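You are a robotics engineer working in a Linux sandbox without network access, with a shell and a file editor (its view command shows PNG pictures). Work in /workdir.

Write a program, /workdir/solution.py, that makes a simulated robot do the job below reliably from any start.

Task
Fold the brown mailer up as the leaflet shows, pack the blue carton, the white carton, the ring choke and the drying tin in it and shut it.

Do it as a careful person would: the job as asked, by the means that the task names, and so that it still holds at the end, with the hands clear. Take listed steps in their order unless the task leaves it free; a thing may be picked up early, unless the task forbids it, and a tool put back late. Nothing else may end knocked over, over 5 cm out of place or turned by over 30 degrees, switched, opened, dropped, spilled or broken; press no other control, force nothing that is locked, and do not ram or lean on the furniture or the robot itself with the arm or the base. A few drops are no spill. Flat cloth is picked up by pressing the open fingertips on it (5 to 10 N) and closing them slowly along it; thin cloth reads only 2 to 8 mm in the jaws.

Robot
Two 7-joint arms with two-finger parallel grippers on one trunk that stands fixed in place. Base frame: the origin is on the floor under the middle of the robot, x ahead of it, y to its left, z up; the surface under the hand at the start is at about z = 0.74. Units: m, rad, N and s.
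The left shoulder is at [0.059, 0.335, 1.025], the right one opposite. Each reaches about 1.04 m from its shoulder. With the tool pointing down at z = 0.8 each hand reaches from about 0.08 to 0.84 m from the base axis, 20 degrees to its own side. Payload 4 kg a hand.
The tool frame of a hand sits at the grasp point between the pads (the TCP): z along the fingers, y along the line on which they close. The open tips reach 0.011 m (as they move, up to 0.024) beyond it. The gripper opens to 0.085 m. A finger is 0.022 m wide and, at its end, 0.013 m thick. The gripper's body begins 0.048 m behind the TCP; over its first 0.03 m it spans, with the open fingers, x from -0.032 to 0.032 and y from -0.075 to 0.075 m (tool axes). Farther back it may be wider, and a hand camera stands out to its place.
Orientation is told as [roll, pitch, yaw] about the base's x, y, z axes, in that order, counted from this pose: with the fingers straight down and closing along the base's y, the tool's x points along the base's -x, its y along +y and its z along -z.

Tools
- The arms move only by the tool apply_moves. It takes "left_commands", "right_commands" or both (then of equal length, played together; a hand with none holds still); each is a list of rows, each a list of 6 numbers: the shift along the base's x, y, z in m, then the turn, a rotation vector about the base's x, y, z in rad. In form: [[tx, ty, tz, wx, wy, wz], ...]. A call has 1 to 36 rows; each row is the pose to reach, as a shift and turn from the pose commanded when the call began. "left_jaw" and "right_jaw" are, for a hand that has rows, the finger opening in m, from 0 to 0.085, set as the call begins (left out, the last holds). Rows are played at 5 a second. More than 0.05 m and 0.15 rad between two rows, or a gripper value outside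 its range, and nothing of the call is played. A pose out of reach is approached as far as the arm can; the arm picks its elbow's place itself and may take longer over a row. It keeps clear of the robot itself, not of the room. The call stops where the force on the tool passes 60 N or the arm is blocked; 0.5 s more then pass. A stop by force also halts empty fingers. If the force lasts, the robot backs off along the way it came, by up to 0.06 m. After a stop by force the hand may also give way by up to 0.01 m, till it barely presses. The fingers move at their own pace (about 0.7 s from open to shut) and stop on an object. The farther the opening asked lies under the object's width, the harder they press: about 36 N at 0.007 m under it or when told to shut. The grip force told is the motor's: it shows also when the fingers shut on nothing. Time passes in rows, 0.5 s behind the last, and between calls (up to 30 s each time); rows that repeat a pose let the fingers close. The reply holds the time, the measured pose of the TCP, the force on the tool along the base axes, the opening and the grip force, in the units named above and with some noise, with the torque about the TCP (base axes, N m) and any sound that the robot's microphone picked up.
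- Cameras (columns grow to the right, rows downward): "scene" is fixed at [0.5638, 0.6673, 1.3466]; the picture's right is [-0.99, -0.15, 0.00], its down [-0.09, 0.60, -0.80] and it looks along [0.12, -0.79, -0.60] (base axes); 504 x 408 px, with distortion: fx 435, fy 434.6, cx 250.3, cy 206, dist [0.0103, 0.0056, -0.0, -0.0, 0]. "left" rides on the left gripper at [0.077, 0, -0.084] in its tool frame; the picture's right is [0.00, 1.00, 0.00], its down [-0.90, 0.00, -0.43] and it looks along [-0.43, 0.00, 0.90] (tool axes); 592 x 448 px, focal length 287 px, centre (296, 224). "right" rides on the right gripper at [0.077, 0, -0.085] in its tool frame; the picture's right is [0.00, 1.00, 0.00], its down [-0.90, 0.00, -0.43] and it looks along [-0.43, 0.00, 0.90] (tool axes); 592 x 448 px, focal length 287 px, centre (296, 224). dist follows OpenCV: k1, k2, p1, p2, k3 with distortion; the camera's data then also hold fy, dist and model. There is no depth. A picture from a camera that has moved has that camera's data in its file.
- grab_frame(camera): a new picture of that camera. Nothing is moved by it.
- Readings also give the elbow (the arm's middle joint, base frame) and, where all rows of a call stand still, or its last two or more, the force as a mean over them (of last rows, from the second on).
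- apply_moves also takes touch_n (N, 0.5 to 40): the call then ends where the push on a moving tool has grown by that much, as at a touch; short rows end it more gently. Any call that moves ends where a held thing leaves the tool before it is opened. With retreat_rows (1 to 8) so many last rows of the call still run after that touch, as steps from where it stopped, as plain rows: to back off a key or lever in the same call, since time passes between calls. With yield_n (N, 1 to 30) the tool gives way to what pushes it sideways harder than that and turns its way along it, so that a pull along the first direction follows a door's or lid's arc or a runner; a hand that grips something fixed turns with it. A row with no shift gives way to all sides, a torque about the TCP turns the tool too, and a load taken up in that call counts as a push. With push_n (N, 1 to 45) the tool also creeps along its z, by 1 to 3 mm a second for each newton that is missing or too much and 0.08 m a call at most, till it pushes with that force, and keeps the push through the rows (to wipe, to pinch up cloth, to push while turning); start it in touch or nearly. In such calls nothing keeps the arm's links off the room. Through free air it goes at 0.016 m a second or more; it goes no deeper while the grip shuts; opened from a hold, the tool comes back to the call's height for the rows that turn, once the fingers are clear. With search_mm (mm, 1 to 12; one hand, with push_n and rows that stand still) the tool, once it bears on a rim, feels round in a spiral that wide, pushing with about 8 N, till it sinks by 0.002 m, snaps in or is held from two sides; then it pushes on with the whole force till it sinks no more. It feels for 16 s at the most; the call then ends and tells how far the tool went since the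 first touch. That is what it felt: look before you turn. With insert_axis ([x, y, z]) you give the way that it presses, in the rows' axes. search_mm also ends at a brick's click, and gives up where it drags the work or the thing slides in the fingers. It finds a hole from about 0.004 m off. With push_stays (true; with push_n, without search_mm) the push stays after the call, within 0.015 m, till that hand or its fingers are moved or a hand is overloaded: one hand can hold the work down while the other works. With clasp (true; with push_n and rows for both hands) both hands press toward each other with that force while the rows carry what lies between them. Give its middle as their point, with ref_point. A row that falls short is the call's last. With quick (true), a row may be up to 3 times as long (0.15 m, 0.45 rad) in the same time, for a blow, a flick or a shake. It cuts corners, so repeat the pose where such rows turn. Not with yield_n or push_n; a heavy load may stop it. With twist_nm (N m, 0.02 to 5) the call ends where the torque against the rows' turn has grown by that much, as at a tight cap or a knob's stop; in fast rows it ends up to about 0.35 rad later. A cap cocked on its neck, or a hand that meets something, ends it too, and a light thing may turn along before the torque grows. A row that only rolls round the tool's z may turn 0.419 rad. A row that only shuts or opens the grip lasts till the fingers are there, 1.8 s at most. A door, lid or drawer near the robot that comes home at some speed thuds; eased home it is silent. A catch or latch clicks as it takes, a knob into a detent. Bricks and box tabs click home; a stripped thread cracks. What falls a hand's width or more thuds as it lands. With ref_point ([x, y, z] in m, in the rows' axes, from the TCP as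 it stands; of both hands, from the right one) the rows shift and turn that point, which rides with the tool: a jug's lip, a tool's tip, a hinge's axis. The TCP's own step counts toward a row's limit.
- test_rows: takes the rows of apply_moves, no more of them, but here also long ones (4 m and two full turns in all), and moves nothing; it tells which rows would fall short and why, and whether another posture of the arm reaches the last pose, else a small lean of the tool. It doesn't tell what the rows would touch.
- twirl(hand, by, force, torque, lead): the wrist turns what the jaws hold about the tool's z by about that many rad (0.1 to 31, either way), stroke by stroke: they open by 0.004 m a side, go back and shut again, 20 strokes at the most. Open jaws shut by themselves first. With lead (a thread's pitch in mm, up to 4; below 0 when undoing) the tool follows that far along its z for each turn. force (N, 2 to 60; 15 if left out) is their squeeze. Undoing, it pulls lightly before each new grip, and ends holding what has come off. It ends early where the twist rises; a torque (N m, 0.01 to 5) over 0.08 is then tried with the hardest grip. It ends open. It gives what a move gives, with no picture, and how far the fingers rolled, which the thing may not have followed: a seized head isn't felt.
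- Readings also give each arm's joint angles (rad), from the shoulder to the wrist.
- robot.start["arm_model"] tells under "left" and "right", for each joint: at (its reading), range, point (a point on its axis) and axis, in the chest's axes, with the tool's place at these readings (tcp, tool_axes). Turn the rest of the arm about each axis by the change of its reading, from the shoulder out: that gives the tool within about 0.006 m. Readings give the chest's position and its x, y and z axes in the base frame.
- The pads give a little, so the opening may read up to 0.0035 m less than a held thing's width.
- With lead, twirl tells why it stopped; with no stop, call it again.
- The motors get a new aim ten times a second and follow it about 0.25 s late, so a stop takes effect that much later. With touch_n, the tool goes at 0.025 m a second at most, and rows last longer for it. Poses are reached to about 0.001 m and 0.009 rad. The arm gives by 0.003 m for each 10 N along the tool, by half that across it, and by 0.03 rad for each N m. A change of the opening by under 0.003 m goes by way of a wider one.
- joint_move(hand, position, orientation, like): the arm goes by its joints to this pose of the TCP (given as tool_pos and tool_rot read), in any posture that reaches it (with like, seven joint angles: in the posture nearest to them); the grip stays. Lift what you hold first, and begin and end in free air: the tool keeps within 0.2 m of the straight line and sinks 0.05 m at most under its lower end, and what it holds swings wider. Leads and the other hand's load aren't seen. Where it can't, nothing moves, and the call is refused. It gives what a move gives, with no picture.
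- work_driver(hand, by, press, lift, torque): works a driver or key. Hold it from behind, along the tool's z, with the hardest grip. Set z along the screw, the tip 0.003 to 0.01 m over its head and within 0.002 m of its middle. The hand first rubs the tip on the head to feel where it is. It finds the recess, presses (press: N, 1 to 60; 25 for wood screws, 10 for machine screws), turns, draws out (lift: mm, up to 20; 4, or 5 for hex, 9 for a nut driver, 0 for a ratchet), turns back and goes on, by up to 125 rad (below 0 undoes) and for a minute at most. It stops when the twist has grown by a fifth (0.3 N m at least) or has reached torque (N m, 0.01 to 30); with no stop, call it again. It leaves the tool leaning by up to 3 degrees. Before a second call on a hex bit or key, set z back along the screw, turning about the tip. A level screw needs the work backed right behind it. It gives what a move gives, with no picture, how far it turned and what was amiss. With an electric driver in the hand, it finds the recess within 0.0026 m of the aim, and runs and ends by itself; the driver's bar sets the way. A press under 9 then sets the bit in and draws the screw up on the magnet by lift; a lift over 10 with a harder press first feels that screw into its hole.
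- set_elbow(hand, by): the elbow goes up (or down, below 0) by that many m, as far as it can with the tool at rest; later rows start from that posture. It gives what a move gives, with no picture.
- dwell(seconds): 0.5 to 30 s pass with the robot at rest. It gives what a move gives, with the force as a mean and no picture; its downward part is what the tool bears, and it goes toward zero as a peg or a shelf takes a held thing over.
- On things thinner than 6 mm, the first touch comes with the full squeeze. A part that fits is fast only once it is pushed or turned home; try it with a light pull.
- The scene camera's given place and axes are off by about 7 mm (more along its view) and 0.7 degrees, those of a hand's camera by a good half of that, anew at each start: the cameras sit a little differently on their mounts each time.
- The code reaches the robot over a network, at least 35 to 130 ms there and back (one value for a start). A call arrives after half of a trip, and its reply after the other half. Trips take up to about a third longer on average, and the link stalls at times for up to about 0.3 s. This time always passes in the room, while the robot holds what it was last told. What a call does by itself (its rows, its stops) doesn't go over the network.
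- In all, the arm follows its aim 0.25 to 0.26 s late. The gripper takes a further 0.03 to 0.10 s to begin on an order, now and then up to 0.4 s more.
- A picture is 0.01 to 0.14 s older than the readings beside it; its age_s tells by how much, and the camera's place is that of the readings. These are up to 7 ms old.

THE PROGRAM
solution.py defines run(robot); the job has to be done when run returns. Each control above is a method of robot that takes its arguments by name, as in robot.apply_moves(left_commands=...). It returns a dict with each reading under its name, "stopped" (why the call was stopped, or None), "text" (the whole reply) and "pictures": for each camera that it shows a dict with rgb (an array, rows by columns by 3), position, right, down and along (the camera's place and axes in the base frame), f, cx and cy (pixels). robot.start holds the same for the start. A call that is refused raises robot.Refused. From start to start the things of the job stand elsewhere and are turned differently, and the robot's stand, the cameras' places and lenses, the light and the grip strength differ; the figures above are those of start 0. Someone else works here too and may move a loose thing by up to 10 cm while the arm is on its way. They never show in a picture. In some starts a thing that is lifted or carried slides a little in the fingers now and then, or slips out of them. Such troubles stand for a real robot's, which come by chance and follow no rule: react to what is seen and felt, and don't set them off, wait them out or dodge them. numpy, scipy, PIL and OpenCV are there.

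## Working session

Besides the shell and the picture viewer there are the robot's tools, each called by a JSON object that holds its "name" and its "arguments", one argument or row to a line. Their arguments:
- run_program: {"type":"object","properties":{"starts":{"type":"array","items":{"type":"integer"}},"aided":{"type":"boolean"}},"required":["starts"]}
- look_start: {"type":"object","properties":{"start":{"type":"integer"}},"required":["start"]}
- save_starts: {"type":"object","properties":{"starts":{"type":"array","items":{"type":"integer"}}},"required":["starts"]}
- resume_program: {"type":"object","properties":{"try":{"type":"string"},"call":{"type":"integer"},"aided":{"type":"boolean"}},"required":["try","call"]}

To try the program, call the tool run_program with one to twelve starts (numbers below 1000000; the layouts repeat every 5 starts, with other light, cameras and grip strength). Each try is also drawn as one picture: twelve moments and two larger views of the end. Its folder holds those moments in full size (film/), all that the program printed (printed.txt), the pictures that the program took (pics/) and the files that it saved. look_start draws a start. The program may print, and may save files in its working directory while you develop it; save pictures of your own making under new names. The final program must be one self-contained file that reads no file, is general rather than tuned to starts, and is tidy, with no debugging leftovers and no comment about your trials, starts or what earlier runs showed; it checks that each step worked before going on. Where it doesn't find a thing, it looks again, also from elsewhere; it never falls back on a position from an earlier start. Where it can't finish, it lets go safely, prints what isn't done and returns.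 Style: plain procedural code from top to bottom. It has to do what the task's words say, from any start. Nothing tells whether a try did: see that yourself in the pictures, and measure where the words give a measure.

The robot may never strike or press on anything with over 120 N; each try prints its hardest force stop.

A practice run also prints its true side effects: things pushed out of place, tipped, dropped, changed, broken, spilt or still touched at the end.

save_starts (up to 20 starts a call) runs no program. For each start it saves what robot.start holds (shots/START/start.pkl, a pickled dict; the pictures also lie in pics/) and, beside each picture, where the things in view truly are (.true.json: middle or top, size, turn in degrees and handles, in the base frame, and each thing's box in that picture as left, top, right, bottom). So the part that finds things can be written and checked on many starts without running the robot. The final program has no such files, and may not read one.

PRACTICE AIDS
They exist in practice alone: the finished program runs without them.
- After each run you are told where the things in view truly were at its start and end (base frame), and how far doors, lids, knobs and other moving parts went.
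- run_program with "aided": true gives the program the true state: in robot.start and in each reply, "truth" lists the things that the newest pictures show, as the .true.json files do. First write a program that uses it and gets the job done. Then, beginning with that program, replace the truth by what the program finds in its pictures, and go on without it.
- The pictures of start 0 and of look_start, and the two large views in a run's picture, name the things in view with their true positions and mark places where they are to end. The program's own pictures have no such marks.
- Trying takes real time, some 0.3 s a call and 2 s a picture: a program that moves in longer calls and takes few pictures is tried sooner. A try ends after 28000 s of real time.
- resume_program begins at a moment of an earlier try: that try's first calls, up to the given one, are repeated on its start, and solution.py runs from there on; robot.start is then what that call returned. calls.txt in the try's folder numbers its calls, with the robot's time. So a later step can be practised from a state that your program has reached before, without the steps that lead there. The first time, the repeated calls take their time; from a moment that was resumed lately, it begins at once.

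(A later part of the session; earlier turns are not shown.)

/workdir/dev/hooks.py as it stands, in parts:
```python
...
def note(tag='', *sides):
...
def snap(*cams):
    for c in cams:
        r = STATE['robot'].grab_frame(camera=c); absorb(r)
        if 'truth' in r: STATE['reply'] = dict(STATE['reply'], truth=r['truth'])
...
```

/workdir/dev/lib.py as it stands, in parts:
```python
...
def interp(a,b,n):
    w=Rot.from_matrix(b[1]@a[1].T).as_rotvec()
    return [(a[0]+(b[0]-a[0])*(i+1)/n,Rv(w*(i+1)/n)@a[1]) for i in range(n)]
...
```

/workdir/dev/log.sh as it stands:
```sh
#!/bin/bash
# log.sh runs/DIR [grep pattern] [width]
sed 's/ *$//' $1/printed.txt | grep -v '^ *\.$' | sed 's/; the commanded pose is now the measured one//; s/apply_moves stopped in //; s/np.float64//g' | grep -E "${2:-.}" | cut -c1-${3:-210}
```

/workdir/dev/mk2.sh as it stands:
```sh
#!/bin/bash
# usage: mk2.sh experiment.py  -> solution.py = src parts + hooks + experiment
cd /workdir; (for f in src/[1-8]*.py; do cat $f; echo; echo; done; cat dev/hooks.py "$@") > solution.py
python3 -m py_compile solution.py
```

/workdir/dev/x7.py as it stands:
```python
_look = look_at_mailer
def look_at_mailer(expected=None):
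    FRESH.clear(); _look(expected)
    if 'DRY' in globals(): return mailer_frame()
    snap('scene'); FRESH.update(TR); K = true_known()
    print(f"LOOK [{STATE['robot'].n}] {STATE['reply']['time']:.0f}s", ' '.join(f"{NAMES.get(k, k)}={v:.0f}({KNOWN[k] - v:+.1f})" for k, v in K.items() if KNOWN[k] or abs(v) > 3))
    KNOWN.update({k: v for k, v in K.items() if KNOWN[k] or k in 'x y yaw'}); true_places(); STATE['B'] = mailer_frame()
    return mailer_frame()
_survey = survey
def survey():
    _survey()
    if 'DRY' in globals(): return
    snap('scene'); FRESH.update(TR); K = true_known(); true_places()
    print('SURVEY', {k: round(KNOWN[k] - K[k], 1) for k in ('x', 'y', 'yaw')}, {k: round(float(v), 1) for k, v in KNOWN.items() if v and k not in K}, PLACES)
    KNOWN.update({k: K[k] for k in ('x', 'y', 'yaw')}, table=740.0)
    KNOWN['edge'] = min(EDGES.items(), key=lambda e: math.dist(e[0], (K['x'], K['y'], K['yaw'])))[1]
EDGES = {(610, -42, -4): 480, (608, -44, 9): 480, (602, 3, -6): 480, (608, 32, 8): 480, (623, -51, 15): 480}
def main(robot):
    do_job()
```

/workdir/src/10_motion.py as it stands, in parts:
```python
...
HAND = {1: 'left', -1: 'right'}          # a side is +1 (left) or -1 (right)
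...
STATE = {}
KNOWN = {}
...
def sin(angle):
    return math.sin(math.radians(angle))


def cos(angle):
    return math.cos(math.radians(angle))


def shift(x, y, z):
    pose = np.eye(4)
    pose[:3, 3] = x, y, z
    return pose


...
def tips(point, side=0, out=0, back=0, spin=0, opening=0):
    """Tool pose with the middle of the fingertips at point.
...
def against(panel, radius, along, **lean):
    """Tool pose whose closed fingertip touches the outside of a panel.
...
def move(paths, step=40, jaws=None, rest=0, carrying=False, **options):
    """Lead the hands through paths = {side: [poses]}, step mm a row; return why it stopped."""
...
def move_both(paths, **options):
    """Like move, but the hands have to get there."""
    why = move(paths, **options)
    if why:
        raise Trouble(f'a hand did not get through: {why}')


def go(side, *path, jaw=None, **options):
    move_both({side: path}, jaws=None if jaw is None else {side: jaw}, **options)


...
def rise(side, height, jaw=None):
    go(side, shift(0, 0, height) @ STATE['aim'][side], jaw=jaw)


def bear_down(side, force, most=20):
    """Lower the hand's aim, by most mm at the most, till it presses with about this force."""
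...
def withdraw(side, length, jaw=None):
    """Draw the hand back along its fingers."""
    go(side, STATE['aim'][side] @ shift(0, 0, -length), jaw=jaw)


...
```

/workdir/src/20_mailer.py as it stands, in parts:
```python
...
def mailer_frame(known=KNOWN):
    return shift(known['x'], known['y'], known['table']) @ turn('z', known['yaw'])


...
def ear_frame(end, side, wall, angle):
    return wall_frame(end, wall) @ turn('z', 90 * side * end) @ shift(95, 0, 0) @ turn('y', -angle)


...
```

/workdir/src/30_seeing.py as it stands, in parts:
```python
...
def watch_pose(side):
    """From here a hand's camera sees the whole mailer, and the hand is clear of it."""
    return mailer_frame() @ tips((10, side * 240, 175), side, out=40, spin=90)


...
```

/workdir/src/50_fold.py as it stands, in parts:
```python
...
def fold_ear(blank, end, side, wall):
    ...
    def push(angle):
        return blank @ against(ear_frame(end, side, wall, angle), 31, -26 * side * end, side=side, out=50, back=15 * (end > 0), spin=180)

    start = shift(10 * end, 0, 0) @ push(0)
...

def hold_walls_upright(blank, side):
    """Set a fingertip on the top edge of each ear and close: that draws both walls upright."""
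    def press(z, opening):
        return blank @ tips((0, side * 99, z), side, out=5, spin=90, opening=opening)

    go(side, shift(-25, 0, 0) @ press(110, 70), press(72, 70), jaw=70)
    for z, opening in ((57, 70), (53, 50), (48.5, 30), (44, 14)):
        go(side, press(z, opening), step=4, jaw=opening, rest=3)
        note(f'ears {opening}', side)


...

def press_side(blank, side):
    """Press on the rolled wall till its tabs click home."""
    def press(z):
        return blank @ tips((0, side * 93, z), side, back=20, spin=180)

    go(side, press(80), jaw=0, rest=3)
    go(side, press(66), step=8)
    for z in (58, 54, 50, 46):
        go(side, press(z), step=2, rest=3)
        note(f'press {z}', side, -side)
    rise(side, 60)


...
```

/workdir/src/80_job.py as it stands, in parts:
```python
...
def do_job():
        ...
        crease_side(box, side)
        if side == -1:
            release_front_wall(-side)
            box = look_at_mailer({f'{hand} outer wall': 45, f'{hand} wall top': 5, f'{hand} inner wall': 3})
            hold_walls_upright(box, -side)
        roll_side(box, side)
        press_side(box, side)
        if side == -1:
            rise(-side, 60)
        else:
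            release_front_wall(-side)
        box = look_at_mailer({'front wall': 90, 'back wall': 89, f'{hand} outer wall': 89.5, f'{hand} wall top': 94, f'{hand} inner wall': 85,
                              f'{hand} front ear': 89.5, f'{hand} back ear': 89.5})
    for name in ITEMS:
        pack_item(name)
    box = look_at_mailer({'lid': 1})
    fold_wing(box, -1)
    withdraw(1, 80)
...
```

```bash
cd /workdir; for d in runs/022* runs/023* runs/024* runs/025*; do echo == $d; dev/log.sh $d . 250; done; dev/log.sh runs/035_start4 'LOOK' 330
```

```text
== runs/022_start2
[4] 232s free | BW=67 FW=74 LBE=81 LFE=85 RBE=82 RFE=84 ROW=45 RWT=4 M[555, 3, 741] y0 t0
[7] 236s ears 70 | l [0, 100, 60] F[-0.1, 1.4, 9.6] w72.0 e0.31 | BW=71 FW=78 LBE=81 LFE=85 ROW=45 RWT=4 M[555, 3, 741] y0 t0
[9] 238s ears 50 | l [-1, 99, 54] F[-0.2, 0.4, 6.7] w52.2 e0.31 | BW=83 FW=90 LBE=80 LFE=86 RWT=4 M[555, 3, 741] y0 t0
[11] 240s ears 30 | l [-1, 99, 49] F[-0.3, 0.0, 7.0] w30.7 e0.31 | BW=91 FW=92 LBE=81 LFE=86 RWT=4 M[555, 3, 741] y0 t0
[13] 242s ears 14 | l [-1, 99, 46] F[0.0, 0.4, 8.0] w13.3 e0.31 | BW=92 FW=92 LBE=81 LFE=85 RWT=4 M[555, 3, 741] y0 t0
[16] 250s roll (92, 97, 45) | r [1, -107, 81] F[-0.2, -1.6, 0.6] w44.6 e-0.38 | l [0, 100, 46] F[-0.0, 1.5, 8.7] w13.3 e0.31 | LBE=81 LFE=86 LOW=2 RBE=90 RFE=90 RIW=9 RLW=-3 ROW=90 RWT=13 M[555, 3, 744] y0 t1
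[18] 253s roll (63, 79, 25) | r [-1, -82, 69] F[-0.3, -2.0, 2.0] w45.3 e-0.29 | l [-1, 99, 46] F[-0.1, 0.3, 8.4] w13.3 e0.31 | LBE=82 LFE=87 RBE=90 RFE=90 RIW=12 RLW=-2 ROW=90 RWT=57 M[554, 4, 741] y0 t0
[20] 254s roll (59, 63, 15) | r [-1, -79, 58] F[-1.1, -1.4, 3.3] w45.9 e-0.20 | l [-1, 99, 46] F[-0.0, 0.6, 8.6] w13.3 e0.31 | LBE=82 LFE=87 RBE=90 RFE=90 RIW=27 RLW=-2 ROW=90 RWT=67 M[554, 4, 741] y0 t0
[22] 256s roll (58, 50, 8) | r [-1, -79, 48] F[-0.5, 0.3, 2.3] w45.4 e-0.13 | l [-1, 99, 46] F[-0.1, 0.2, 8.8] w13.3 e0.31 | LBE=82 LFE=87 RBE=90 RFE=90 RIW=44 ROW=90 RWT=69 M[554, 4, 741] y0 t0
[24] 258s roll (57, 34, 0) | r [0, -78, 34] F[0.1, 0.3, 1.9] w45.4 e-0.07 | l [-1, 99, 46] F[-0.2, 0.5, 8.8] w13.3 e0.31 | LBE=82 LFE=87 RBE=90 RFE=90 RIW=61 ROW=90 RWT=71 M[554, 4, 741] y0 t0
[27] 261s close 32 | r [-1, -84, 28] F[-0.4, 1.1, 0.9] w33.5 e-0.07 | l [-1, 99, 46] F[0.1, 0.4, 8.9] w13.3 e0.31 | LBE=82 LFE=87 RBE=90 RFE=90 RIW=70 ROW=88 RWT=78 M[554, 4, 741] y0 t0
[30] 264s close 20 | r [0, -91, 25] F[-0.4, 1.2, 0.3] w19.8 e-0.08 | l [-1, 99, 46] F[-0.1, 0.4, 8.6] w13.3 e0.31 | LBE=82 LFE=86 RBE=90 RFE=90 RIW=90 ROW=89 RWT=75 M[554, 3, 742] y0 t0
   !31 row 1 (right hand): the held thing left the tool
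[34] 268s close 0 | r [0, -95, 23] F[0.0, -1.7, 1.4] w9.0 e-0.08 | l [0, 99, 48] F[-0.2, 0.4, 3.6] w13.9 e0.31 | LBE=80 LFE=86 RBE=90 RFE=90 RIW=111 ROW=90 RWT=69 M[554, 3, 742] y0 t0
[36] 270s opened | r [0, -94, 24] F[-0.4, 0.5, 0.9] w30.7 e-0.08 | LBE=81 LFE=87 RBE=90 RFE=89 RIW=96 ROW=89 RWT=67 M[554, 3, 741] y0 t0
[39] 272s up | LBE=75 LFE=78 LOW=13 RBE=89 RFE=88 RIW=70 ROW=81 RWT=49 M[554, -16, 768] y0 t15
== runs/023_start2
[4] 270s down | r [1, -95, 23] F[-1.7, -1.8, 6.0] w9.1 e-0.08 | l [1, 99, 47] F[-0.2, 0.4, 5.6] w13.0 e0.31 | FW=88 LBE=81 LFE=87 RBE=90 RFE=90 RIW=111 ROW=90 RWT=69 M[554, 4, 741] y0 t0
[6] 272s down | r [1, -94, 23] F[-2.9, -3.6, 11.6] w9.1 e-0.08 | l [1, 99, 47] F[-0.1, 0.6, 5.5] w13.0 e0.31 | FW=88 LBE=81 LFE=87 RBE=90 RFE=90 RIW=111 ROW=90 RWT=69 M[554, 4, 741] y0 t0
[8] 274s down | r [1, -94, 23] F[-5.0, -3.5, 17.1] w9.1 e-0.08 | l [1, 99, 47] F[-0.1, 0.5, 5.4] w13.0 e0.31 | FW=88 LBE=81 LFE=87 RBE=90 RFE=90 RIW=111 ROW=90 RWT=69 M[554, 4, 741] y0 t0
[10] 276s down | r [1, -94, 23] F[-7.2, -4.2, 23.2] w9.1 e-0.08 | l [1, 99, 47] F[0.3, 0.5, 5.4] w13.0 e0.31 | FW=88 LBE=81 LFE=87 RBE=90 RFE=90 RIW=111 ROW=90 RWT=69 M[554, 4, 741] y0 t0
[12] 278s opened | r [1, -94, 24] F[-0.1, 1.2, 0.4] w14.7 e-0.08 | FW=88 LBE=81 LFE=87 RBE=90 RFE=90 RIW=107 ROW=90 RWT=68 M[554, 3, 741] y0 t0
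[14] 280s opened | r [0, -94, 25] F[0.3, 0.7, 0.6] w29.8 e-0.08 | FW=88 LBE=81 LFE=87 RBE=90 RFE=89 RIW=98 ROW=89 RWT=66 M[554, 3, 741] y0 t0
[17] 281s up | LBE=77 LFE=83 RFE=85 RIW=66 ROW=51 RWT=43 M[554, 0, 741] y0 t0
[20] 282s up | LBE=77 LFE=82 RBE=82 RFE=84 RIW=66 ROW=51 RWT=43 M[554, 0, 741] y0 t0
== runs/024_start2
   !3 row 5 (right hand): the held thing left the tool
[5] 262s (15, 86, 30, 30, 32) | r [14, -85, 29] F[-1.4, 1.4, -0.9] w33.0 e-0.08 | l [2, 98, 46] F[-0.5, 0.4, 5.9] w13.1 e0.31 | FW=91 LBE=83 LFE=87 RBE=89 RFE=89 RIW=73 ROW=88 RWT=77 M[557, 4, 742] y1 t0
[7] 263s (25, 91, 26, 35, 22) | r [24, -90, 25] F[-1.0, 1.7, 1.3] w22.0 e-0.10 | l [2, 97, 47] F[-0.5, 0.1, 6.7] w13.1 e0.30 | BW=91 LBE=84 LFE=87 RBE=90 RFE=90 RIW=79 ROW=89 RWT=86 M[560, 4, 741] y2 t0
[9] 265s 21 | r [25, -90, 23] F[-0.8, 1.4, 4.0] w22.7 e-0.10 | l [2, 97, 47] F[-0.9, 0.0, 7.1] w13.1 e0.30 | BW=91 LBE=84 LFE=87 RBE=90 RFE=90 RIW=79 ROW=89 RWT=86 M[560, 4, 741] y2 t0
[11] 267s 17 | r [26, -90, 21] F[-1.1, 1.8, 5.9] w23.8 e-0.10 | l [2, 97, 47] F[-0.6, -0.0, 6.9] w12.8 e0.30 | BW=91 LBE=84 LFE=87 RBE=90 RFE=90 RIW=79 ROW=89 RWT=86 M[560, 4, 741] y2 t0
[13] 269s 13 | r [26, -89, 18] F[-0.1, 1.7, 7.6] w23.9 e-0.10 | l [2, 97, 47] F[-0.7, -0.1, 6.5] w12.8 e0.30 | BW=91 LBE=84 LFE=87 RBE=90 RFE=90 RIW=81 ROW=89 RWT=84 M[560, 4, 741] y2 t0
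[15] 271s 10 | r [26, -89, 16] F[-0.2, 2.2, 8.8] w24.4 e-0.10 | l [2, 97, 47] F[-0.3, 0.0, 7.3] w12.8 e0.30 | BW=91 LBE=84 LFE=87 RBE=90 RFE=90 RIW=82 ROW=90 RWT=83 M[560, 4, 741] y2 t0
[17] 272s 14 | r [26, -90, 16] F[-1.7, 2.5, 9.6] w18.2 e-0.11 | l [2, 98, 47] F[-0.5, -0.3, 6.9] w12.8 e0.30 | BW=91 LBE=83 LFE=87 RBE=90 RFE=90 RIW=97 ROW=90 RWT=74 M[560, 4, 741] y2 t0
   !18 row 4 (right hand): the held thing left the tool
[20] 275s 9 | r [26, -94, 12] F[0.6, -2.1, 3.4] w10.0 e-0.10 | l [2, 98, 47] F[0.7, 0.1, 6.3] w13.4 e0.31 | BW=89 LBE=81 LFE=85 RBE=90 RFE=90 RIW=104 ROW=90 RWT=76 M[561, 4, 741] y2 t0
[22] 277s opened | r [25, -94, 10] F[0.1, -0.2, 1.2] w21.4 e-0.11 | BW=89 LBE=81 LFE=85 RBE=90 RFE=90 RIW=101 ROW=90 RWT=78 M[561, 4, 741] y2 t0
time: 276.7 ;left_tool_pos: [0.5561, 0.1041, 0.8115] ;left_tool_rot: [-0.005, 0.091, 1.566] ;left_force: [1.2, 0.3, 7.3] ;left_mean force: [0.78, 0.39, 7.09] ;left_torque: [0.03, 0.02, -0.03] ;left_gripper_width: 0.0134 ;left_grasp_force: 0.0 ;left_j
[25] 278s up | LBE=81 LFE=85 RBE=90 RFE=90 RIW=101 ROW=90 RWT=78 M[561, 4, 741] y2 t0
== runs/025_start2
[4] 280s free | BW=83 FW=91 RBE=90 RIW=101 ROW=90 RWT=78 M[560, 4, 741] y2 t0
[7] 284s 64 | r [1, -93, 65] F[0.2, 0.2, 0.3] w0.0 e-0.10 | BW=83 FW=90 RBE=90 RIW=101 ROW=90 RWT=78 M[560, 4, 741] y2 t0
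[9] 286s 60 | r [1, -92, 64] F[-0.3, -0.1, 5.6] w0.0 e-0.10 | BW=84 FW=84 RBE=90 RIW=100 ROW=90 RWT=80 M[560, 4, 741] y2 t0
   !10 apply_moves  heard: click, click heard: click, click
[11] 288s 57 | r [1, -92, 64] F[-2.7, -1.2, 10.7] w0.0 e-0.10 | BW=84 FW=84 RBE=90 RIW=98 ROW=90 RWT=81 M[560, 4, 741] y2 t0
[13] 289s 54 | r [1, -92, 64] F[-3.1, -1.1, 15.0] w0.0 e-0.10 | BW=84 FW=84 RBE=90 RIW=98 ROW=90 RWT=81 M[560, 4, 741] y2 t0
[15] 291s 51 | r [1, -91, 63] F[-4.8, -1.8, 20.4] w0.0 e-0.10 | BW=84 FW=84 RBE=91 RIW=98 ROW=90 RWT=81 M[560, 5, 741] y2 t0
909, 0.773, 0.67, 1.66, -0.592, 0.705, 0.028] ;right_elbow: [0.2467, -0.0989, 1.3238] ;right joints allow a turn about the tool's z of: [3.491, -4.363] ;chest position: [-0.0006, -0.0001, 1.0245] ;chest axes: [[1.0, 0.0, 0.0005], [0.0, 1.0, 0.0], [-0
[18] 292s up | FW=84 RBE=90 RIW=98 ROW=90 RWT=81 M[559, 4, 741] y2 t0
LOOK [21] 41s x=623(+1.0) y=-51(+0.2) yaw=15(+0.3)
LOOK [30] 64s x=557(+1.0) y=-18(-0.4) yaw=1(+0.3)
LOOK [38] 77s x=553(+1.1) y=-7(-0.3) yaw=1(-0.6)
LOOK [46] 90s x=553(+1.2) y=-3(+0.1) yaw=0(-0.6)
LOOK [64] 148s x=549(+0.1) y=-2(-0.5) yaw=0(+0.3)
LOOK [82] 202s x=553(+1.0) y=-2(+0.1) yaw=-1(+0.1)
LOOK [104] 247s LFE=84(+1.1) LBE=80(+4.9) x=552(+0.9) y=-2(-0.7) yaw=-1(-0.1)
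LOOK [129] 298s LFE=84(+0.0) LBE=80(+1.3) RFE=86(-1.5) RBE=82(+2.3) x=552(+1.1) y=-2(+0.1) yaw=-1(+0.0)
LOOK [151] 335s LFE=83(+0.1) LBE=80(+0.0) RBE=82(+0.0) ROW=44(-0.4) RWT=4(-0.6) RIW=1(+2.0) x=553(+1.4) y=-1(-0.2) yaw=-1(-0.4)
```

```bash
cd /workdir
python3 - <<'EOF'
import re
p='/workdir/src/50_fold.py'; s=open(p).read()
a=s.index('def hold_walls_upright'); b=s.index('def press_side')
s=s[:a]+'''def ear_corner(wall):
    """How far from the middle and how high an ear's top corner is when its wall stands at this angle."""
    return np.array([59 + 54 * cos(wall) - 30 * sin(wall), 1.5 + 54 * sin(wall) + 30 * cos(wall)])


def hold_walls_upright(box, side):
    """Lay a finger across each ear and close: that draws both walls in as far as they go.  Then ease them back to square."""
    def lay(z, opening, u=0):
        return box @ tips((u, side * 87, z + 10), side, out=86, spin=270, opening=opening)

    (back, top), (front, _) = ear_corner(KNOWN['back wall']), ear_corner(KNOWN['front wall'])
    go(side, shift(0, side * 60, 60) @ lay(top, 85), lay(top + 8, 85, (back - front) / 2), jaw=85)
    go(side, lay(top - 1, 85, (back - front) / 2), step=3, rest=2)
    note('laid', side)
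    bear_down(side, 6, most=8)
    snap('scene'); note('borne', side)
    last = np.clip(133 - back - front, 28, 40)
    lift = STATE['aim'][side][2, 3] - lay(top, 85)[2, 3]
    for part in (0.25, 0.5, 0.75, 1):
        opening = 85 + part * (last - 85)
        wall = min(KNOWN['back wall'] + part * (95 - KNOWN['back wall']), 92.3)
        go(side, lay(ear_corner(wall)[1] + lift, opening), step=3, jaw=opening, rest=2)
        snap('scene'); note(f'ears {opening:.0f}', side)
    bear_down(side, 7, most=5)
    go(side, shift(0, 0, 2.4) @ STATE['aim'][side] @ shift(0, 0, 1), step=3, jaw=last + 9, rest=2)
    snap('scene'); note('eased', side)


def roll_side(box, side):
    """Raise the outer wall, roll the inner wall over it with one finger and pinch the two together."""
    def straddle(v, z, out, opening=45):
        """The tip of the inner finger's pad is at v, z."""
        middle = 0, side * (v + opening / 2 * cos(out)), z - opening / 2 * sin(out)
        return box @ tips(middle, side, out=out, back=20, spin=180, opening=opening)

    go(side, straddle(225, 82, 50), straddle(187, 55, 50), jaw=45)
    go(side, *[straddle(*p) for p in ((167, 75, 50), (144, 88, 50), (118, 96, 48), (92, 97, 45))], step=12)
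    go(side, *[straddle(*p) for p in ((74, 92, 38), (63, 79, 25), (59, 63, 15), (58, 50, 8), (58, 34, 0), (60, 13, 0))], step=8, rest=2)
    snap('scene'); note('rolled', side, -side)
    for v, z, opening in ((71, 13, 32), (79, 13, 23), (85, 14, 16), (91, 15, 8)):
        go(side, straddle(v, z, 0, opening), step=3, jaw=opening, rest=3)
        note(f'close {opening}', side, -side)
    for z in (11, 7):
        go(side, straddle(91, z, 0, 8), step=2, rest=3)
        note(f'drag {z}', side, -side)
    go(side, straddle(85, 13, 0, 20), jaw=20, rest=2)
    note('open', side, -side)
    go(side, straddle(60, 15, 0, 60), jaw=60, rest=2)
    rise(side, 75)
    snap('scene'); note('up')


'''+s[b:]
s=s.replace('''        return blank @ against(ear_frame(end, side, wall, angle), 31, -26 * side * end, side=side, out=50, back=15 * (end > 0), spin=180)
''','''        radius, height = np.interp(angle, (30, 100), (43, 31)), np.interp(angle, (30, 100), (17, 26))
        return blank @ against(ear_frame(end, side, wall, angle), radius, -height * side * end, side=side, out=50, back=15 * (end > 0), spin=180)
''')
open(p,'w').write(s)
EOF
cat > dev/x9.py <<'EOF'
def main(robot):
    global SHOW; SHOW = ('RI', 'RO', 'RW', 'FW', 'BW')
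    KNOWN.update(x=555, y=3, yaw=0); KNOWN.update({'back wall': 67, 'front wall': 74})
    box = STATE['B'] = mailer_frame()
    move_both({side: [watch_pose(side)] for side in HAND}, rest=1)
    hold_walls_upright(box, 1)
    roll_side(box, -1)
    press_side(box, -1)
    snap('scene'); note('done')
    rise(1, 60); snap('scene'); note('free')
EOF
dev/mk2.sh dev/x7.py && timeout 900 python3 -W ignore dev/dry.py 2 | cut -c1-200 | grep -v picked | grep -v down; cat runs/022_start2/calls.txt | sed -n '95,103p' | cut -c1-150
```

```text
call 21 {'right table': -3} ['do_job:872', 'fold_back_wall:441', 'move_both:180']
call 22 {'left limit': 7} ['do_job:872', 'fold_back_wall:443', 'move_both:180']
call 32 {'right table': -7} ['do_job:873', 'fold_front_wall:462', 'move_both:180']
call 35 {'hands': 4} ['do_job:873', 'fold_front_wall:466', 'move_both:180']
call 36 {'hands': 12} ['do_job:873', 'fold_front_wall:468', 'move_both:180']
call 37 {'right table': -7} ['do_job:873', 'fold_front_wall:469', 'move_both:180']
call 39 {'hands': 7} ['do_job:873', 'fold_front_wall:472', 'move_both:180']
call 41 {'hands': 15} ['do_job:873', 'fold_front_wall:475', 'move_both:180']
call 103 {'left lid': 2, 'left table': -9} ['do_job:890', 'hold_walls_upright:544', 'move_both:180']
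call 104 {'left lid': 2, 'left table': -18} ['do_job:890', 'hold_walls_upright:545', 'move_both:180']
call 106 {'left lid': 5, 'left table': -20} ['do_job:890', 'hold_walls_upright:554', 'move_both:180']
call 108 {'left table': -21} ['do_job:890', 'hold_walls_upright:554', 'move_both:180']
call 110 {'left table': -23} ['do_job:890', 'hold_walls_upright:554', 'move_both:180']
call 112 {'left table': -24} ['do_job:890', 'hold_walls_upright:554', 'move_both:180']
call 114 {'left table': -22} ['do_job:890', 'hold_walls_upright:557', 'move_both:180']
call 139 {'left lid': 0} ['do_job:897', 'look_at_mailer:994', 'look_at_mailer:398', 'move_both:180']
call 155 {'left lid': 5} ['do_job:891', 'roll_side:570', 'move_both:180']
call 157 {'left lid': 6} ['do_job:891', 'roll_side:573', 'move_both:180']
call 158 {'left lid': 6} ['do_job:891', 'roll_side:573', 'move_both:180']
call 159 {'left lid': 6} ['do_job:891', 'roll_side:573', 'move_both:180']
call 160 {'left lid': 6} ['do_job:891', 'roll_side:573', 'move_both:180']
call 161 {'left lid': 6} ['do_job:891', 'roll_side:576', 'move_both:180']
call 162 {'left lid': 6} ['do_job:891', 'roll_side:576', 'move_both:180']
call 163 {'left lid': 6} ['do_job:891', 'roll_side:578', 'move_both:180']
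call 164 {'left lid': 4} ['do_job:891', 'roll_side:580', 'move_both:180']
call 165 {'left lid': 5, 'hands': 4} ['do_job:891', 'roll_side:581', 'rise:202', 'move_both:180']
call 167 {'left lid': 7} ['do_job:892', 'press_side:590', 'move_both:180']
call 168 {'left lid': 7} ['do_job:892', 'press_side:591', 'move_both:180']
call 169 {'left lid': 7} ['do_job:892', 'press_side:593', 'move_both:180']
call 170 {'left lid': 7} ['do_job:892', 'press_side:593', 'move_both:180']
call 171 {'left lid': 7} ['do_job:892', 'press_side:593', 'move_both:180']
call 172 {'left lid': 7} ['do_job:892', 'press_side:593', 'move_both:180']
call 173 {'left lid': 8} ['do_job:892', 'press_side:595', 'rise:202', 'move_both:180']
call 176 {'left limit': 6, 'left reach': 126} ['do_job:897', 'look_at_mailer:994', 'look_at_mailer:398', 'move_both:180']
call 273 {'hands': 11} ['do_job:912', 'close_lid:825', 'move_both:180']
call 274 {'hands': 11} ['do_job:912', 'close_lid:827', 'move_both:180']
call 277 {'hands': 11} ['do_job:913', 'rise:202', 'move_both:180']
calls 278 time 565
{('crease_side', 'l', -60): 288, ('crease_side', 'l', -30): 288, ('crease_side', 'l', 0): 288, ('crease_side', 'l', 30): 288, ('crease_side', 'r', -60): 288, ('crease_side', 'r', -30): 288, ('crease_s
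95 227.1 s apply_moves
96 227.2 s grab_frame
97 229.8 s apply_moves
98 230.0 s grab_frame
99 231.5 s apply_moves
100 232.5 s apply_moves
101 232.6 s grab_frame
102 234.3 s apply_moves
103 236.3 s apply_moves
```

```bash
cd /workdir; sed -i 's/out=86, spin=270/out=86, spin=90/' src/50_fold.py; dev/mk2.sh dev/x7.py && timeout 900 python3 -W ignore dev/dry.py 2 | cut -c1-200 | grep -v picked | grep -v down | grep -E 'call 1[0-9][0-9] ' | grep -v press_side; dev/mk2.sh dev/x9.py
```

```text
call 103 {'left lid': 2} ['do_job:890', 'hold_walls_upright:544', 'move_both:180']
call 104 {'left lid': 2} ['do_job:890', 'hold_walls_upright:545', 'move_both:180']
call 106 {'left lid': 5} ['do_job:890', 'hold_walls_upright:554', 'move_both:180']
call 139 {'left lid': 0} ['do_job:897', 'look_at_mailer:994', 'look_at_mailer:398', 'move_both:180']
call 155 {'left lid': 5} ['do_job:891', 'roll_side:570', 'move_both:180']
call 157 {'left lid': 6} ['do_job:891', 'roll_side:573', 'move_both:180']
call 158 {'left lid': 6} ['do_job:891', 'roll_side:573', 'move_both:180']
call 159 {'left lid': 6} ['do_job:891', 'roll_side:573', 'move_both:180']
call 160 {'left lid': 6} ['do_job:891', 'roll_side:573', 'move_both:180']
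call 161 {'left lid': 6} ['do_job:891', 'roll_side:576', 'move_both:180']
call 162 {'left lid': 6} ['do_job:891', 'roll_side:576', 'move_both:180']
call 163 {'left lid': 6} ['do_job:891', 'roll_side:578', 'move_both:180']
call 164 {'left lid': 4} ['do_job:891', 'roll_side:580', 'move_both:180']
call 165 {'left lid': 5, 'hands': 4} ['do_job:891', 'roll_side:581', 'rise:202', 'move_both:180']
call 176 {'left limit': 6, 'left reach': 126} ['do_job:897', 'look_at_mailer:994', 'look_at_mailer:398', 'move_both:180']
```

```bash
cd /workdir; python3 - <<'EOF'
p='/workdir/src/50_fold.py'; s=open(p).read()
old=s[s.index("    go(side, straddle(85, 13, 0, 20), jaw=20, rest=2)"):s.index("    snap('scene'); note('up')")]
s=s.replace(old,'''    go(side, straddle(60, 13, 0), jaw=45, rest=2)
    note('open', side, -side)
    go(side, *[straddle(*p) for p in ((58, 50, 8), (59, 79, 15), (70, 110, 25))], step=15)
''')
open(p,'w').write(s)
p='/workdir/dev/x9.py'; s=open(p).read()
s=s.replace("rise(1, 60);","rise(1, 12); withdraw(1, 70);")
open(p,'w').write(s)
EOF
dev/mk2.sh dev/x9.py
```

```text
(no output)
```

{"name": "resume_program", "arguments": {
  "try": "022_start2",
  "call": 101,
  "aided": true
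}}

```text
start 2: the program ran to its end; ended at 287 s after 39 calls; force stops 0; side effects: none; picture: runs/037_start2/film.png
truly, at the start (base frame, m): brown mailer middle [0.602, 0.003, 0.741], turned -96.0 degrees; blue carton middle [0.609, -0.319, 0.751], turned -85.0 degrees; brown mailer inside top [0.606, 0.002, 0.743], turned -96.0 degrees; white carton middle [0.649, 0.289, 0.751], turned -58.0 degrees; ring choke middle [0.727, 0.217, 0.75], turned -57.0 degrees; drying tin middle [0.731, -0.298, 0.75], turned -84.0 degrees; brown mailer right inner wall middle [0.581, -0.188, 0.741], turned to 0.0 degrees (shut 90.0, open 0.0); brown mailer right wall top middle [0.585, -0.156, 0.741], turned to 0.0 degrees (shut 90.0, open 0.0); brown mailer right front ear middle [0.503, -0.108, 0.741], turned to -0.0 degrees (shut 90.0, open 0.0); brown mailer right outer wall middle [0.588, -0.124, 0.741], turned to -0.0 degrees (shut 90.0, open 0.0); brown mailer left front ear middle [0.529, 0.133, 0.741], turned to -0.0 degrees (shut 90.0, open 0.0); brown mailer left inner wall middle [0.623, 0.193, 0.741], turned to 0.0 degrees (shut 90.0, open 0.0); brown mailer left wall top middle [0.62, 0.162, 0.741], turned to 0.0 degrees (shut 90.0, open 0.0); brown mailer left outer wall middle [0.616, 0.13, 0.741], turned to -0.0 degrees (shut 90.0, open 0.0); brown mailer right back ear middle [0.675, -0.127, 0.741], turned to 0.0 degrees (shut 90.0, open 0.0); brown mailer front wall middle [0.515, 0.012, 0.741], turned to 0.0 degrees (shut 90.0, open 0.0)
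truly, at the end (base frame, m): brown mailer middle [0.553, 0.003, 0.741], turned -91.0 degrees; blue carton middle [0.609, -0.319, 0.751], turned -85.0 degrees; brown mailer inside top [0.557, 0.003, 0.743], turned -91.0 degrees; white carton middle [0.649, 0.289, 0.751], turned -58.0 degrees; ring choke middle [0.727, 0.217, 0.75], turned -57.0 degrees; drying tin middle [0.731, -0.298, 0.75], turned -84.0 degrees; brown mailer right wall top middle [0.552, -0.092, 0.799], turned to 93.2 degrees (shut 90.0, open 0.0); brown mailer right lid wing middle [0.615, -0.106, 0.858], turned to 0.0 degrees (shut 90.0, open 0.0); brown mailer left inner wall middle [0.555, 0.195, 0.744], turned to 0.4 degrees (shut 90.0, open 0.0); brown mailer left wall top middle [0.555, 0.163, 0.743], turned to 1.0 degrees (shut 90.0, open 0.0); brown mailer left outer wall middle [0.555, 0.131, 0.742], turned to 0.9 degrees (shut 90.0, open 0.0); brown mailer right outer wall middle [0.552, -0.095, 0.771], turned to 89.5 degrees (shut 90.0, open 0.0); brown mailer right inner wall middle [0.552, -0.088, 0.771], turned to 86.1 degrees (shut 90.0, open 0.0); brown mailer left back ear middle [0.589, 0.104, 0.77], turned to 77.0 degrees (shut 90.0, open 0.0); brown mailer left front ear middle [0.521, 0.103, 0.77], turned to 79.6 degrees (shut 90.0, open 0.0); brown mailer left lid wing middle [0.617, 0.111, 0.858], turned to 0.8 degrees (shut 90.0, open 0.0)
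truly, parts that move: brown mailer right inner wall turns from 90 (shut) to 0 (open) degrees: 0 at the start, 0 to 109.5 on the way, 86.1 at the end; brown mailer right wall top turns from 90 (shut) to 0 (open) degrees: 0 at the start, -0.2 to 98.8 on the way, 93.2 at the end; brown mailer right front ear turns from 90 (shut) to 0 (open) degrees: -0 at the start, -0 to 147.5 on the way, 89.5 at the end; brown mailer right outer wall turns from 90 (shut) to 0 (open) degrees: -0 at the start, -0 to 90.4 on the way, 89.5 at the end; brown mailer left front ear turns from 90 (shut) to 0 (open) degrees: -0 at the start, -0 to 148.4 on the way, 79.6 at the end; brown mailer left inner wall turns from 90 (shut) to 0 (open) degrees: 0 at the start, -0.1 to 0.4 on the way, 0.4 at the end; brown mailer left wall top turns from 90 (shut) to 0 (open) degrees: 0 at the start, 0 to 1.2 on the way, 1 at the end; brown mailer left outer wall turns from 90 (shut) to 0 (open) degrees: -0 at the start, -0.1 to 7.5 on the way, 0.9 at the end
                                                                                                                                                                                                                                                                                                                                                                                                                                                                                                                                                                                                                                                                                                                                                                                                                                                                                                                                                                                                                                                                                                                                                                                                                                                                                                                                                                                                                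                                                                                                                                                                                                                                                                                                                                                                                                                                                                                                                                                                                                                                                                                                                                                                                                                                                                                                                                                                                                                                                                                                                                                                                  .
```

```bash
cd /workdir; dev/log.sh runs/037_start2 . 250
```

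```text
[3] 239s laid | l [4, 89, 73] F[-0.4, 0.5, 2.6] w85.4 e0.62 | BW=67.1 FW=74.1 M[555, 3, 742] y0 t0
[5] 241s borne | l [4, 90, 72] F[-0.6, 0.2, 5.4] w85.4 e0.62 | BW=67.3 FW=74.0 M[555, 3, 741] y0 t0
[7] 242s ears 73 | l [1, 89, 71] F[0.3, -0.1, 4.9] w71.3 e0.63 | BW=76.7 FW=77.2 M[555, 3, 741] y0 t0
[9] 244s ears 60 | l [0, 88, 69] F[0.3, -0.3, 4.9] w58.7 e0.63 | BW=82.2 FW=82.7 M[555, 3, 742] y0 t0
[11] 245s ears 48 | l [0, 88, 66] F[1.0, -1.0, 6.3] w45.8 e0.63 | BW=87.7 FW=88.4 M[555, 3, 742] y0 t0
[13] 247s ears 35 | l [-1, 88, 64] F[0.2, -1.1, 6.1] w35.9 e0.63 | BW=92.0 FW=92.3 M[555, 3, 742] y0 t0
[15] 248s eased | l [0, 88, 67] F[0.6, -0.5, 6.4] w44.4 e0.63 | BW=87.1 FW=88.5 M[555, 3, 741] y0 t0
[19] 259s rolled | r [0, -81, 12] F[0.2, 1.6, 0.7] w46.1 e-0.07 | l [0, 88, 66] F[-0.2, 0.2, 5.6] w44.4 e0.63 | RIW=48.9 ROW=90.1 RWT=98.7 M[554, 5, 741] y-1 t0
[20] 261s close 32 | r [1, -86, 13] F[0.2, 1.8, -0.6] w32.5 e-0.07 | l [0, 88, 66] F[0.0, -0.2, 5.9] w44.6 e0.63 | RIW=59.1 ROW=90.0 RWT=98.7 M[554, 2, 745] y0 t2
[21] 263s close 23 | r [1, -88, 13] F[0.2, 3.0, 0.0] w27.2 e-0.07 | l [0, 88, 66] F[0.3, -0.9, 5.6] w44.6 e0.63 | RIW=67.9 ROW=89.0 RWT=93.8 M[554, 1, 745] y0 t2
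[22] 264s close 16 | r [0, -93, 14] F[0.9, -0.7, 0.4] w20.0 e-0.08 | l [-1, 88, 66] F[-0.1, 0.0, 5.4] w44.6 e0.63 | RIW=90.4 ROW=89.0 RWT=78.6 M[554, 0, 745] y0 t2
[23] 266s close 8 | r [0, -95, 14] F[0.1, -1.8, -0.0] w11.1 e-0.07 | l [0, 88, 66] F[-0.8, 0.8, 5.2] w44.6 e0.63 | RIW=108.8 ROW=89.8 RWT=69.4 M[553, 2, 745] y0 t2
[24] 268s drag 11 | r [0, -95, 12] F[0.2, -1.7, -0.3] w10.5 e-0.07 | l [0, 88, 66] F[-0.2, 0.7, 5.0] w44.6 e0.63 | RIW=109.5 ROW=89.9 RWT=69.3 M[554, 3, 743] y0 t1
[25] 269s drag 7 | r [0, -94, 8] F[0.6, -2.0, 0.4] w9.3 e-0.07 | l [0, 88, 66] F[0.0, 0.4, 5.5] w44.4 e0.63 | RIW=108.3 ROW=89.9 RWT=71.8 M[554, 4, 741] y0 t0
[26] 270s open | r [0, -82, 14] F[0.0, 0.5, 0.4] w45.4 e-0.07 | l [0, 88, 66] F[-0.0, 0.3, 5.4] w44.4 e0.63 | RIW=102.6 ROW=89.7 RWT=76.5 M[554, 4, 741] y0 t0
[28] 273s up | RIW=101.9 ROW=89.6 RWT=77.2 M[554, 4, 741] y0 t0
   !31 apply_moves  heard: click, click heard: click, click
[31] 278s press 58 | r [1, -91, 65] F[-3.8, -0.9, 12.9] w0.0 e-0.08 | l [0, 88, 66] F[0.3, -0.2, 5.3] w44.7 e0.63 | RIW=98.5 ROW=90.4 RWT=80.7 M[554, 4, 741] y0 t0
[32] 280s press 54 | r [1, -91, 64] F[-4.5, 0.2, 17.8] w0.0 e-0.08 | l [0, 88, 66] F[0.6, -0.5, 5.1] w44.7 e0.63 | RIW=93.4 ROW=90.4 RWT=85.9 M[554, 4, 741] y0 t0
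[33] 281s press 50 | r [1, -90, 64] F[-6.7, -0.7, 24.3] w0.0 e-0.08 | l [0, 88, 66] F[1.1, -0.3, 4.7] w44.7 e0.63 | RIW=86.5 ROW=90.4 RWT=93.9 M[554, 4, 741] y0 t0
[34] 283s press 46 | r [1, -91, 64] F[-7.6, -1.0, 30.0] w0.0 e-0.09 | l [0, 88, 66] F[0.5, -0.2, 5.1] w44.7 e0.63 | RIW=86.4 ROW=90.4 RWT=94.0 M[554, 4, 741] y0 t0
[36] 284s done | RIW=86.1 ROW=89.5 RWT=93.2 M[553, 3, 741] y-1 t0
[39] 287s free | RIW=86.1 ROW=89.5 RWT=93.2 M[553, 3, 741] y-1 t0
```

```bash
cd /workdir
python3 - <<'EOF'
p='/workdir/src/80_job.py'; s=open(p).read()
s=s.replace("""            rise(-side, 60)
        else:""","""            rise(-side, 12)
            withdraw(-side, 70)
        else:""")
open(p,'w').write(s)
p='/workdir/src/30_seeing.py'; s=open(p).read()
s=s.replace("""    move_both({side: [watch_pose(side)] for side in HAND}, rest=1)
    for side in HAND:
        if np.abs(""","""    why = move({side: [watch_pose(side)] for side in HAND}, rest=1)
    for side in HAND:
        if why or np.abs(""")
open(p,'w').write(s)
p='/workdir/src/50_fold.py'; s=open(p).read()
s=s.replace("snap('scene'); note(f'ears {opening:.0f}', side)","note(f'ears {opening:.0f}', side)").replace("snap('scene'); note('borne', side)","note('borne', side)")
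open(p,'w').write(s)
EOF
dev/mk2.sh dev/x7.py
```

```text
(no output)
```

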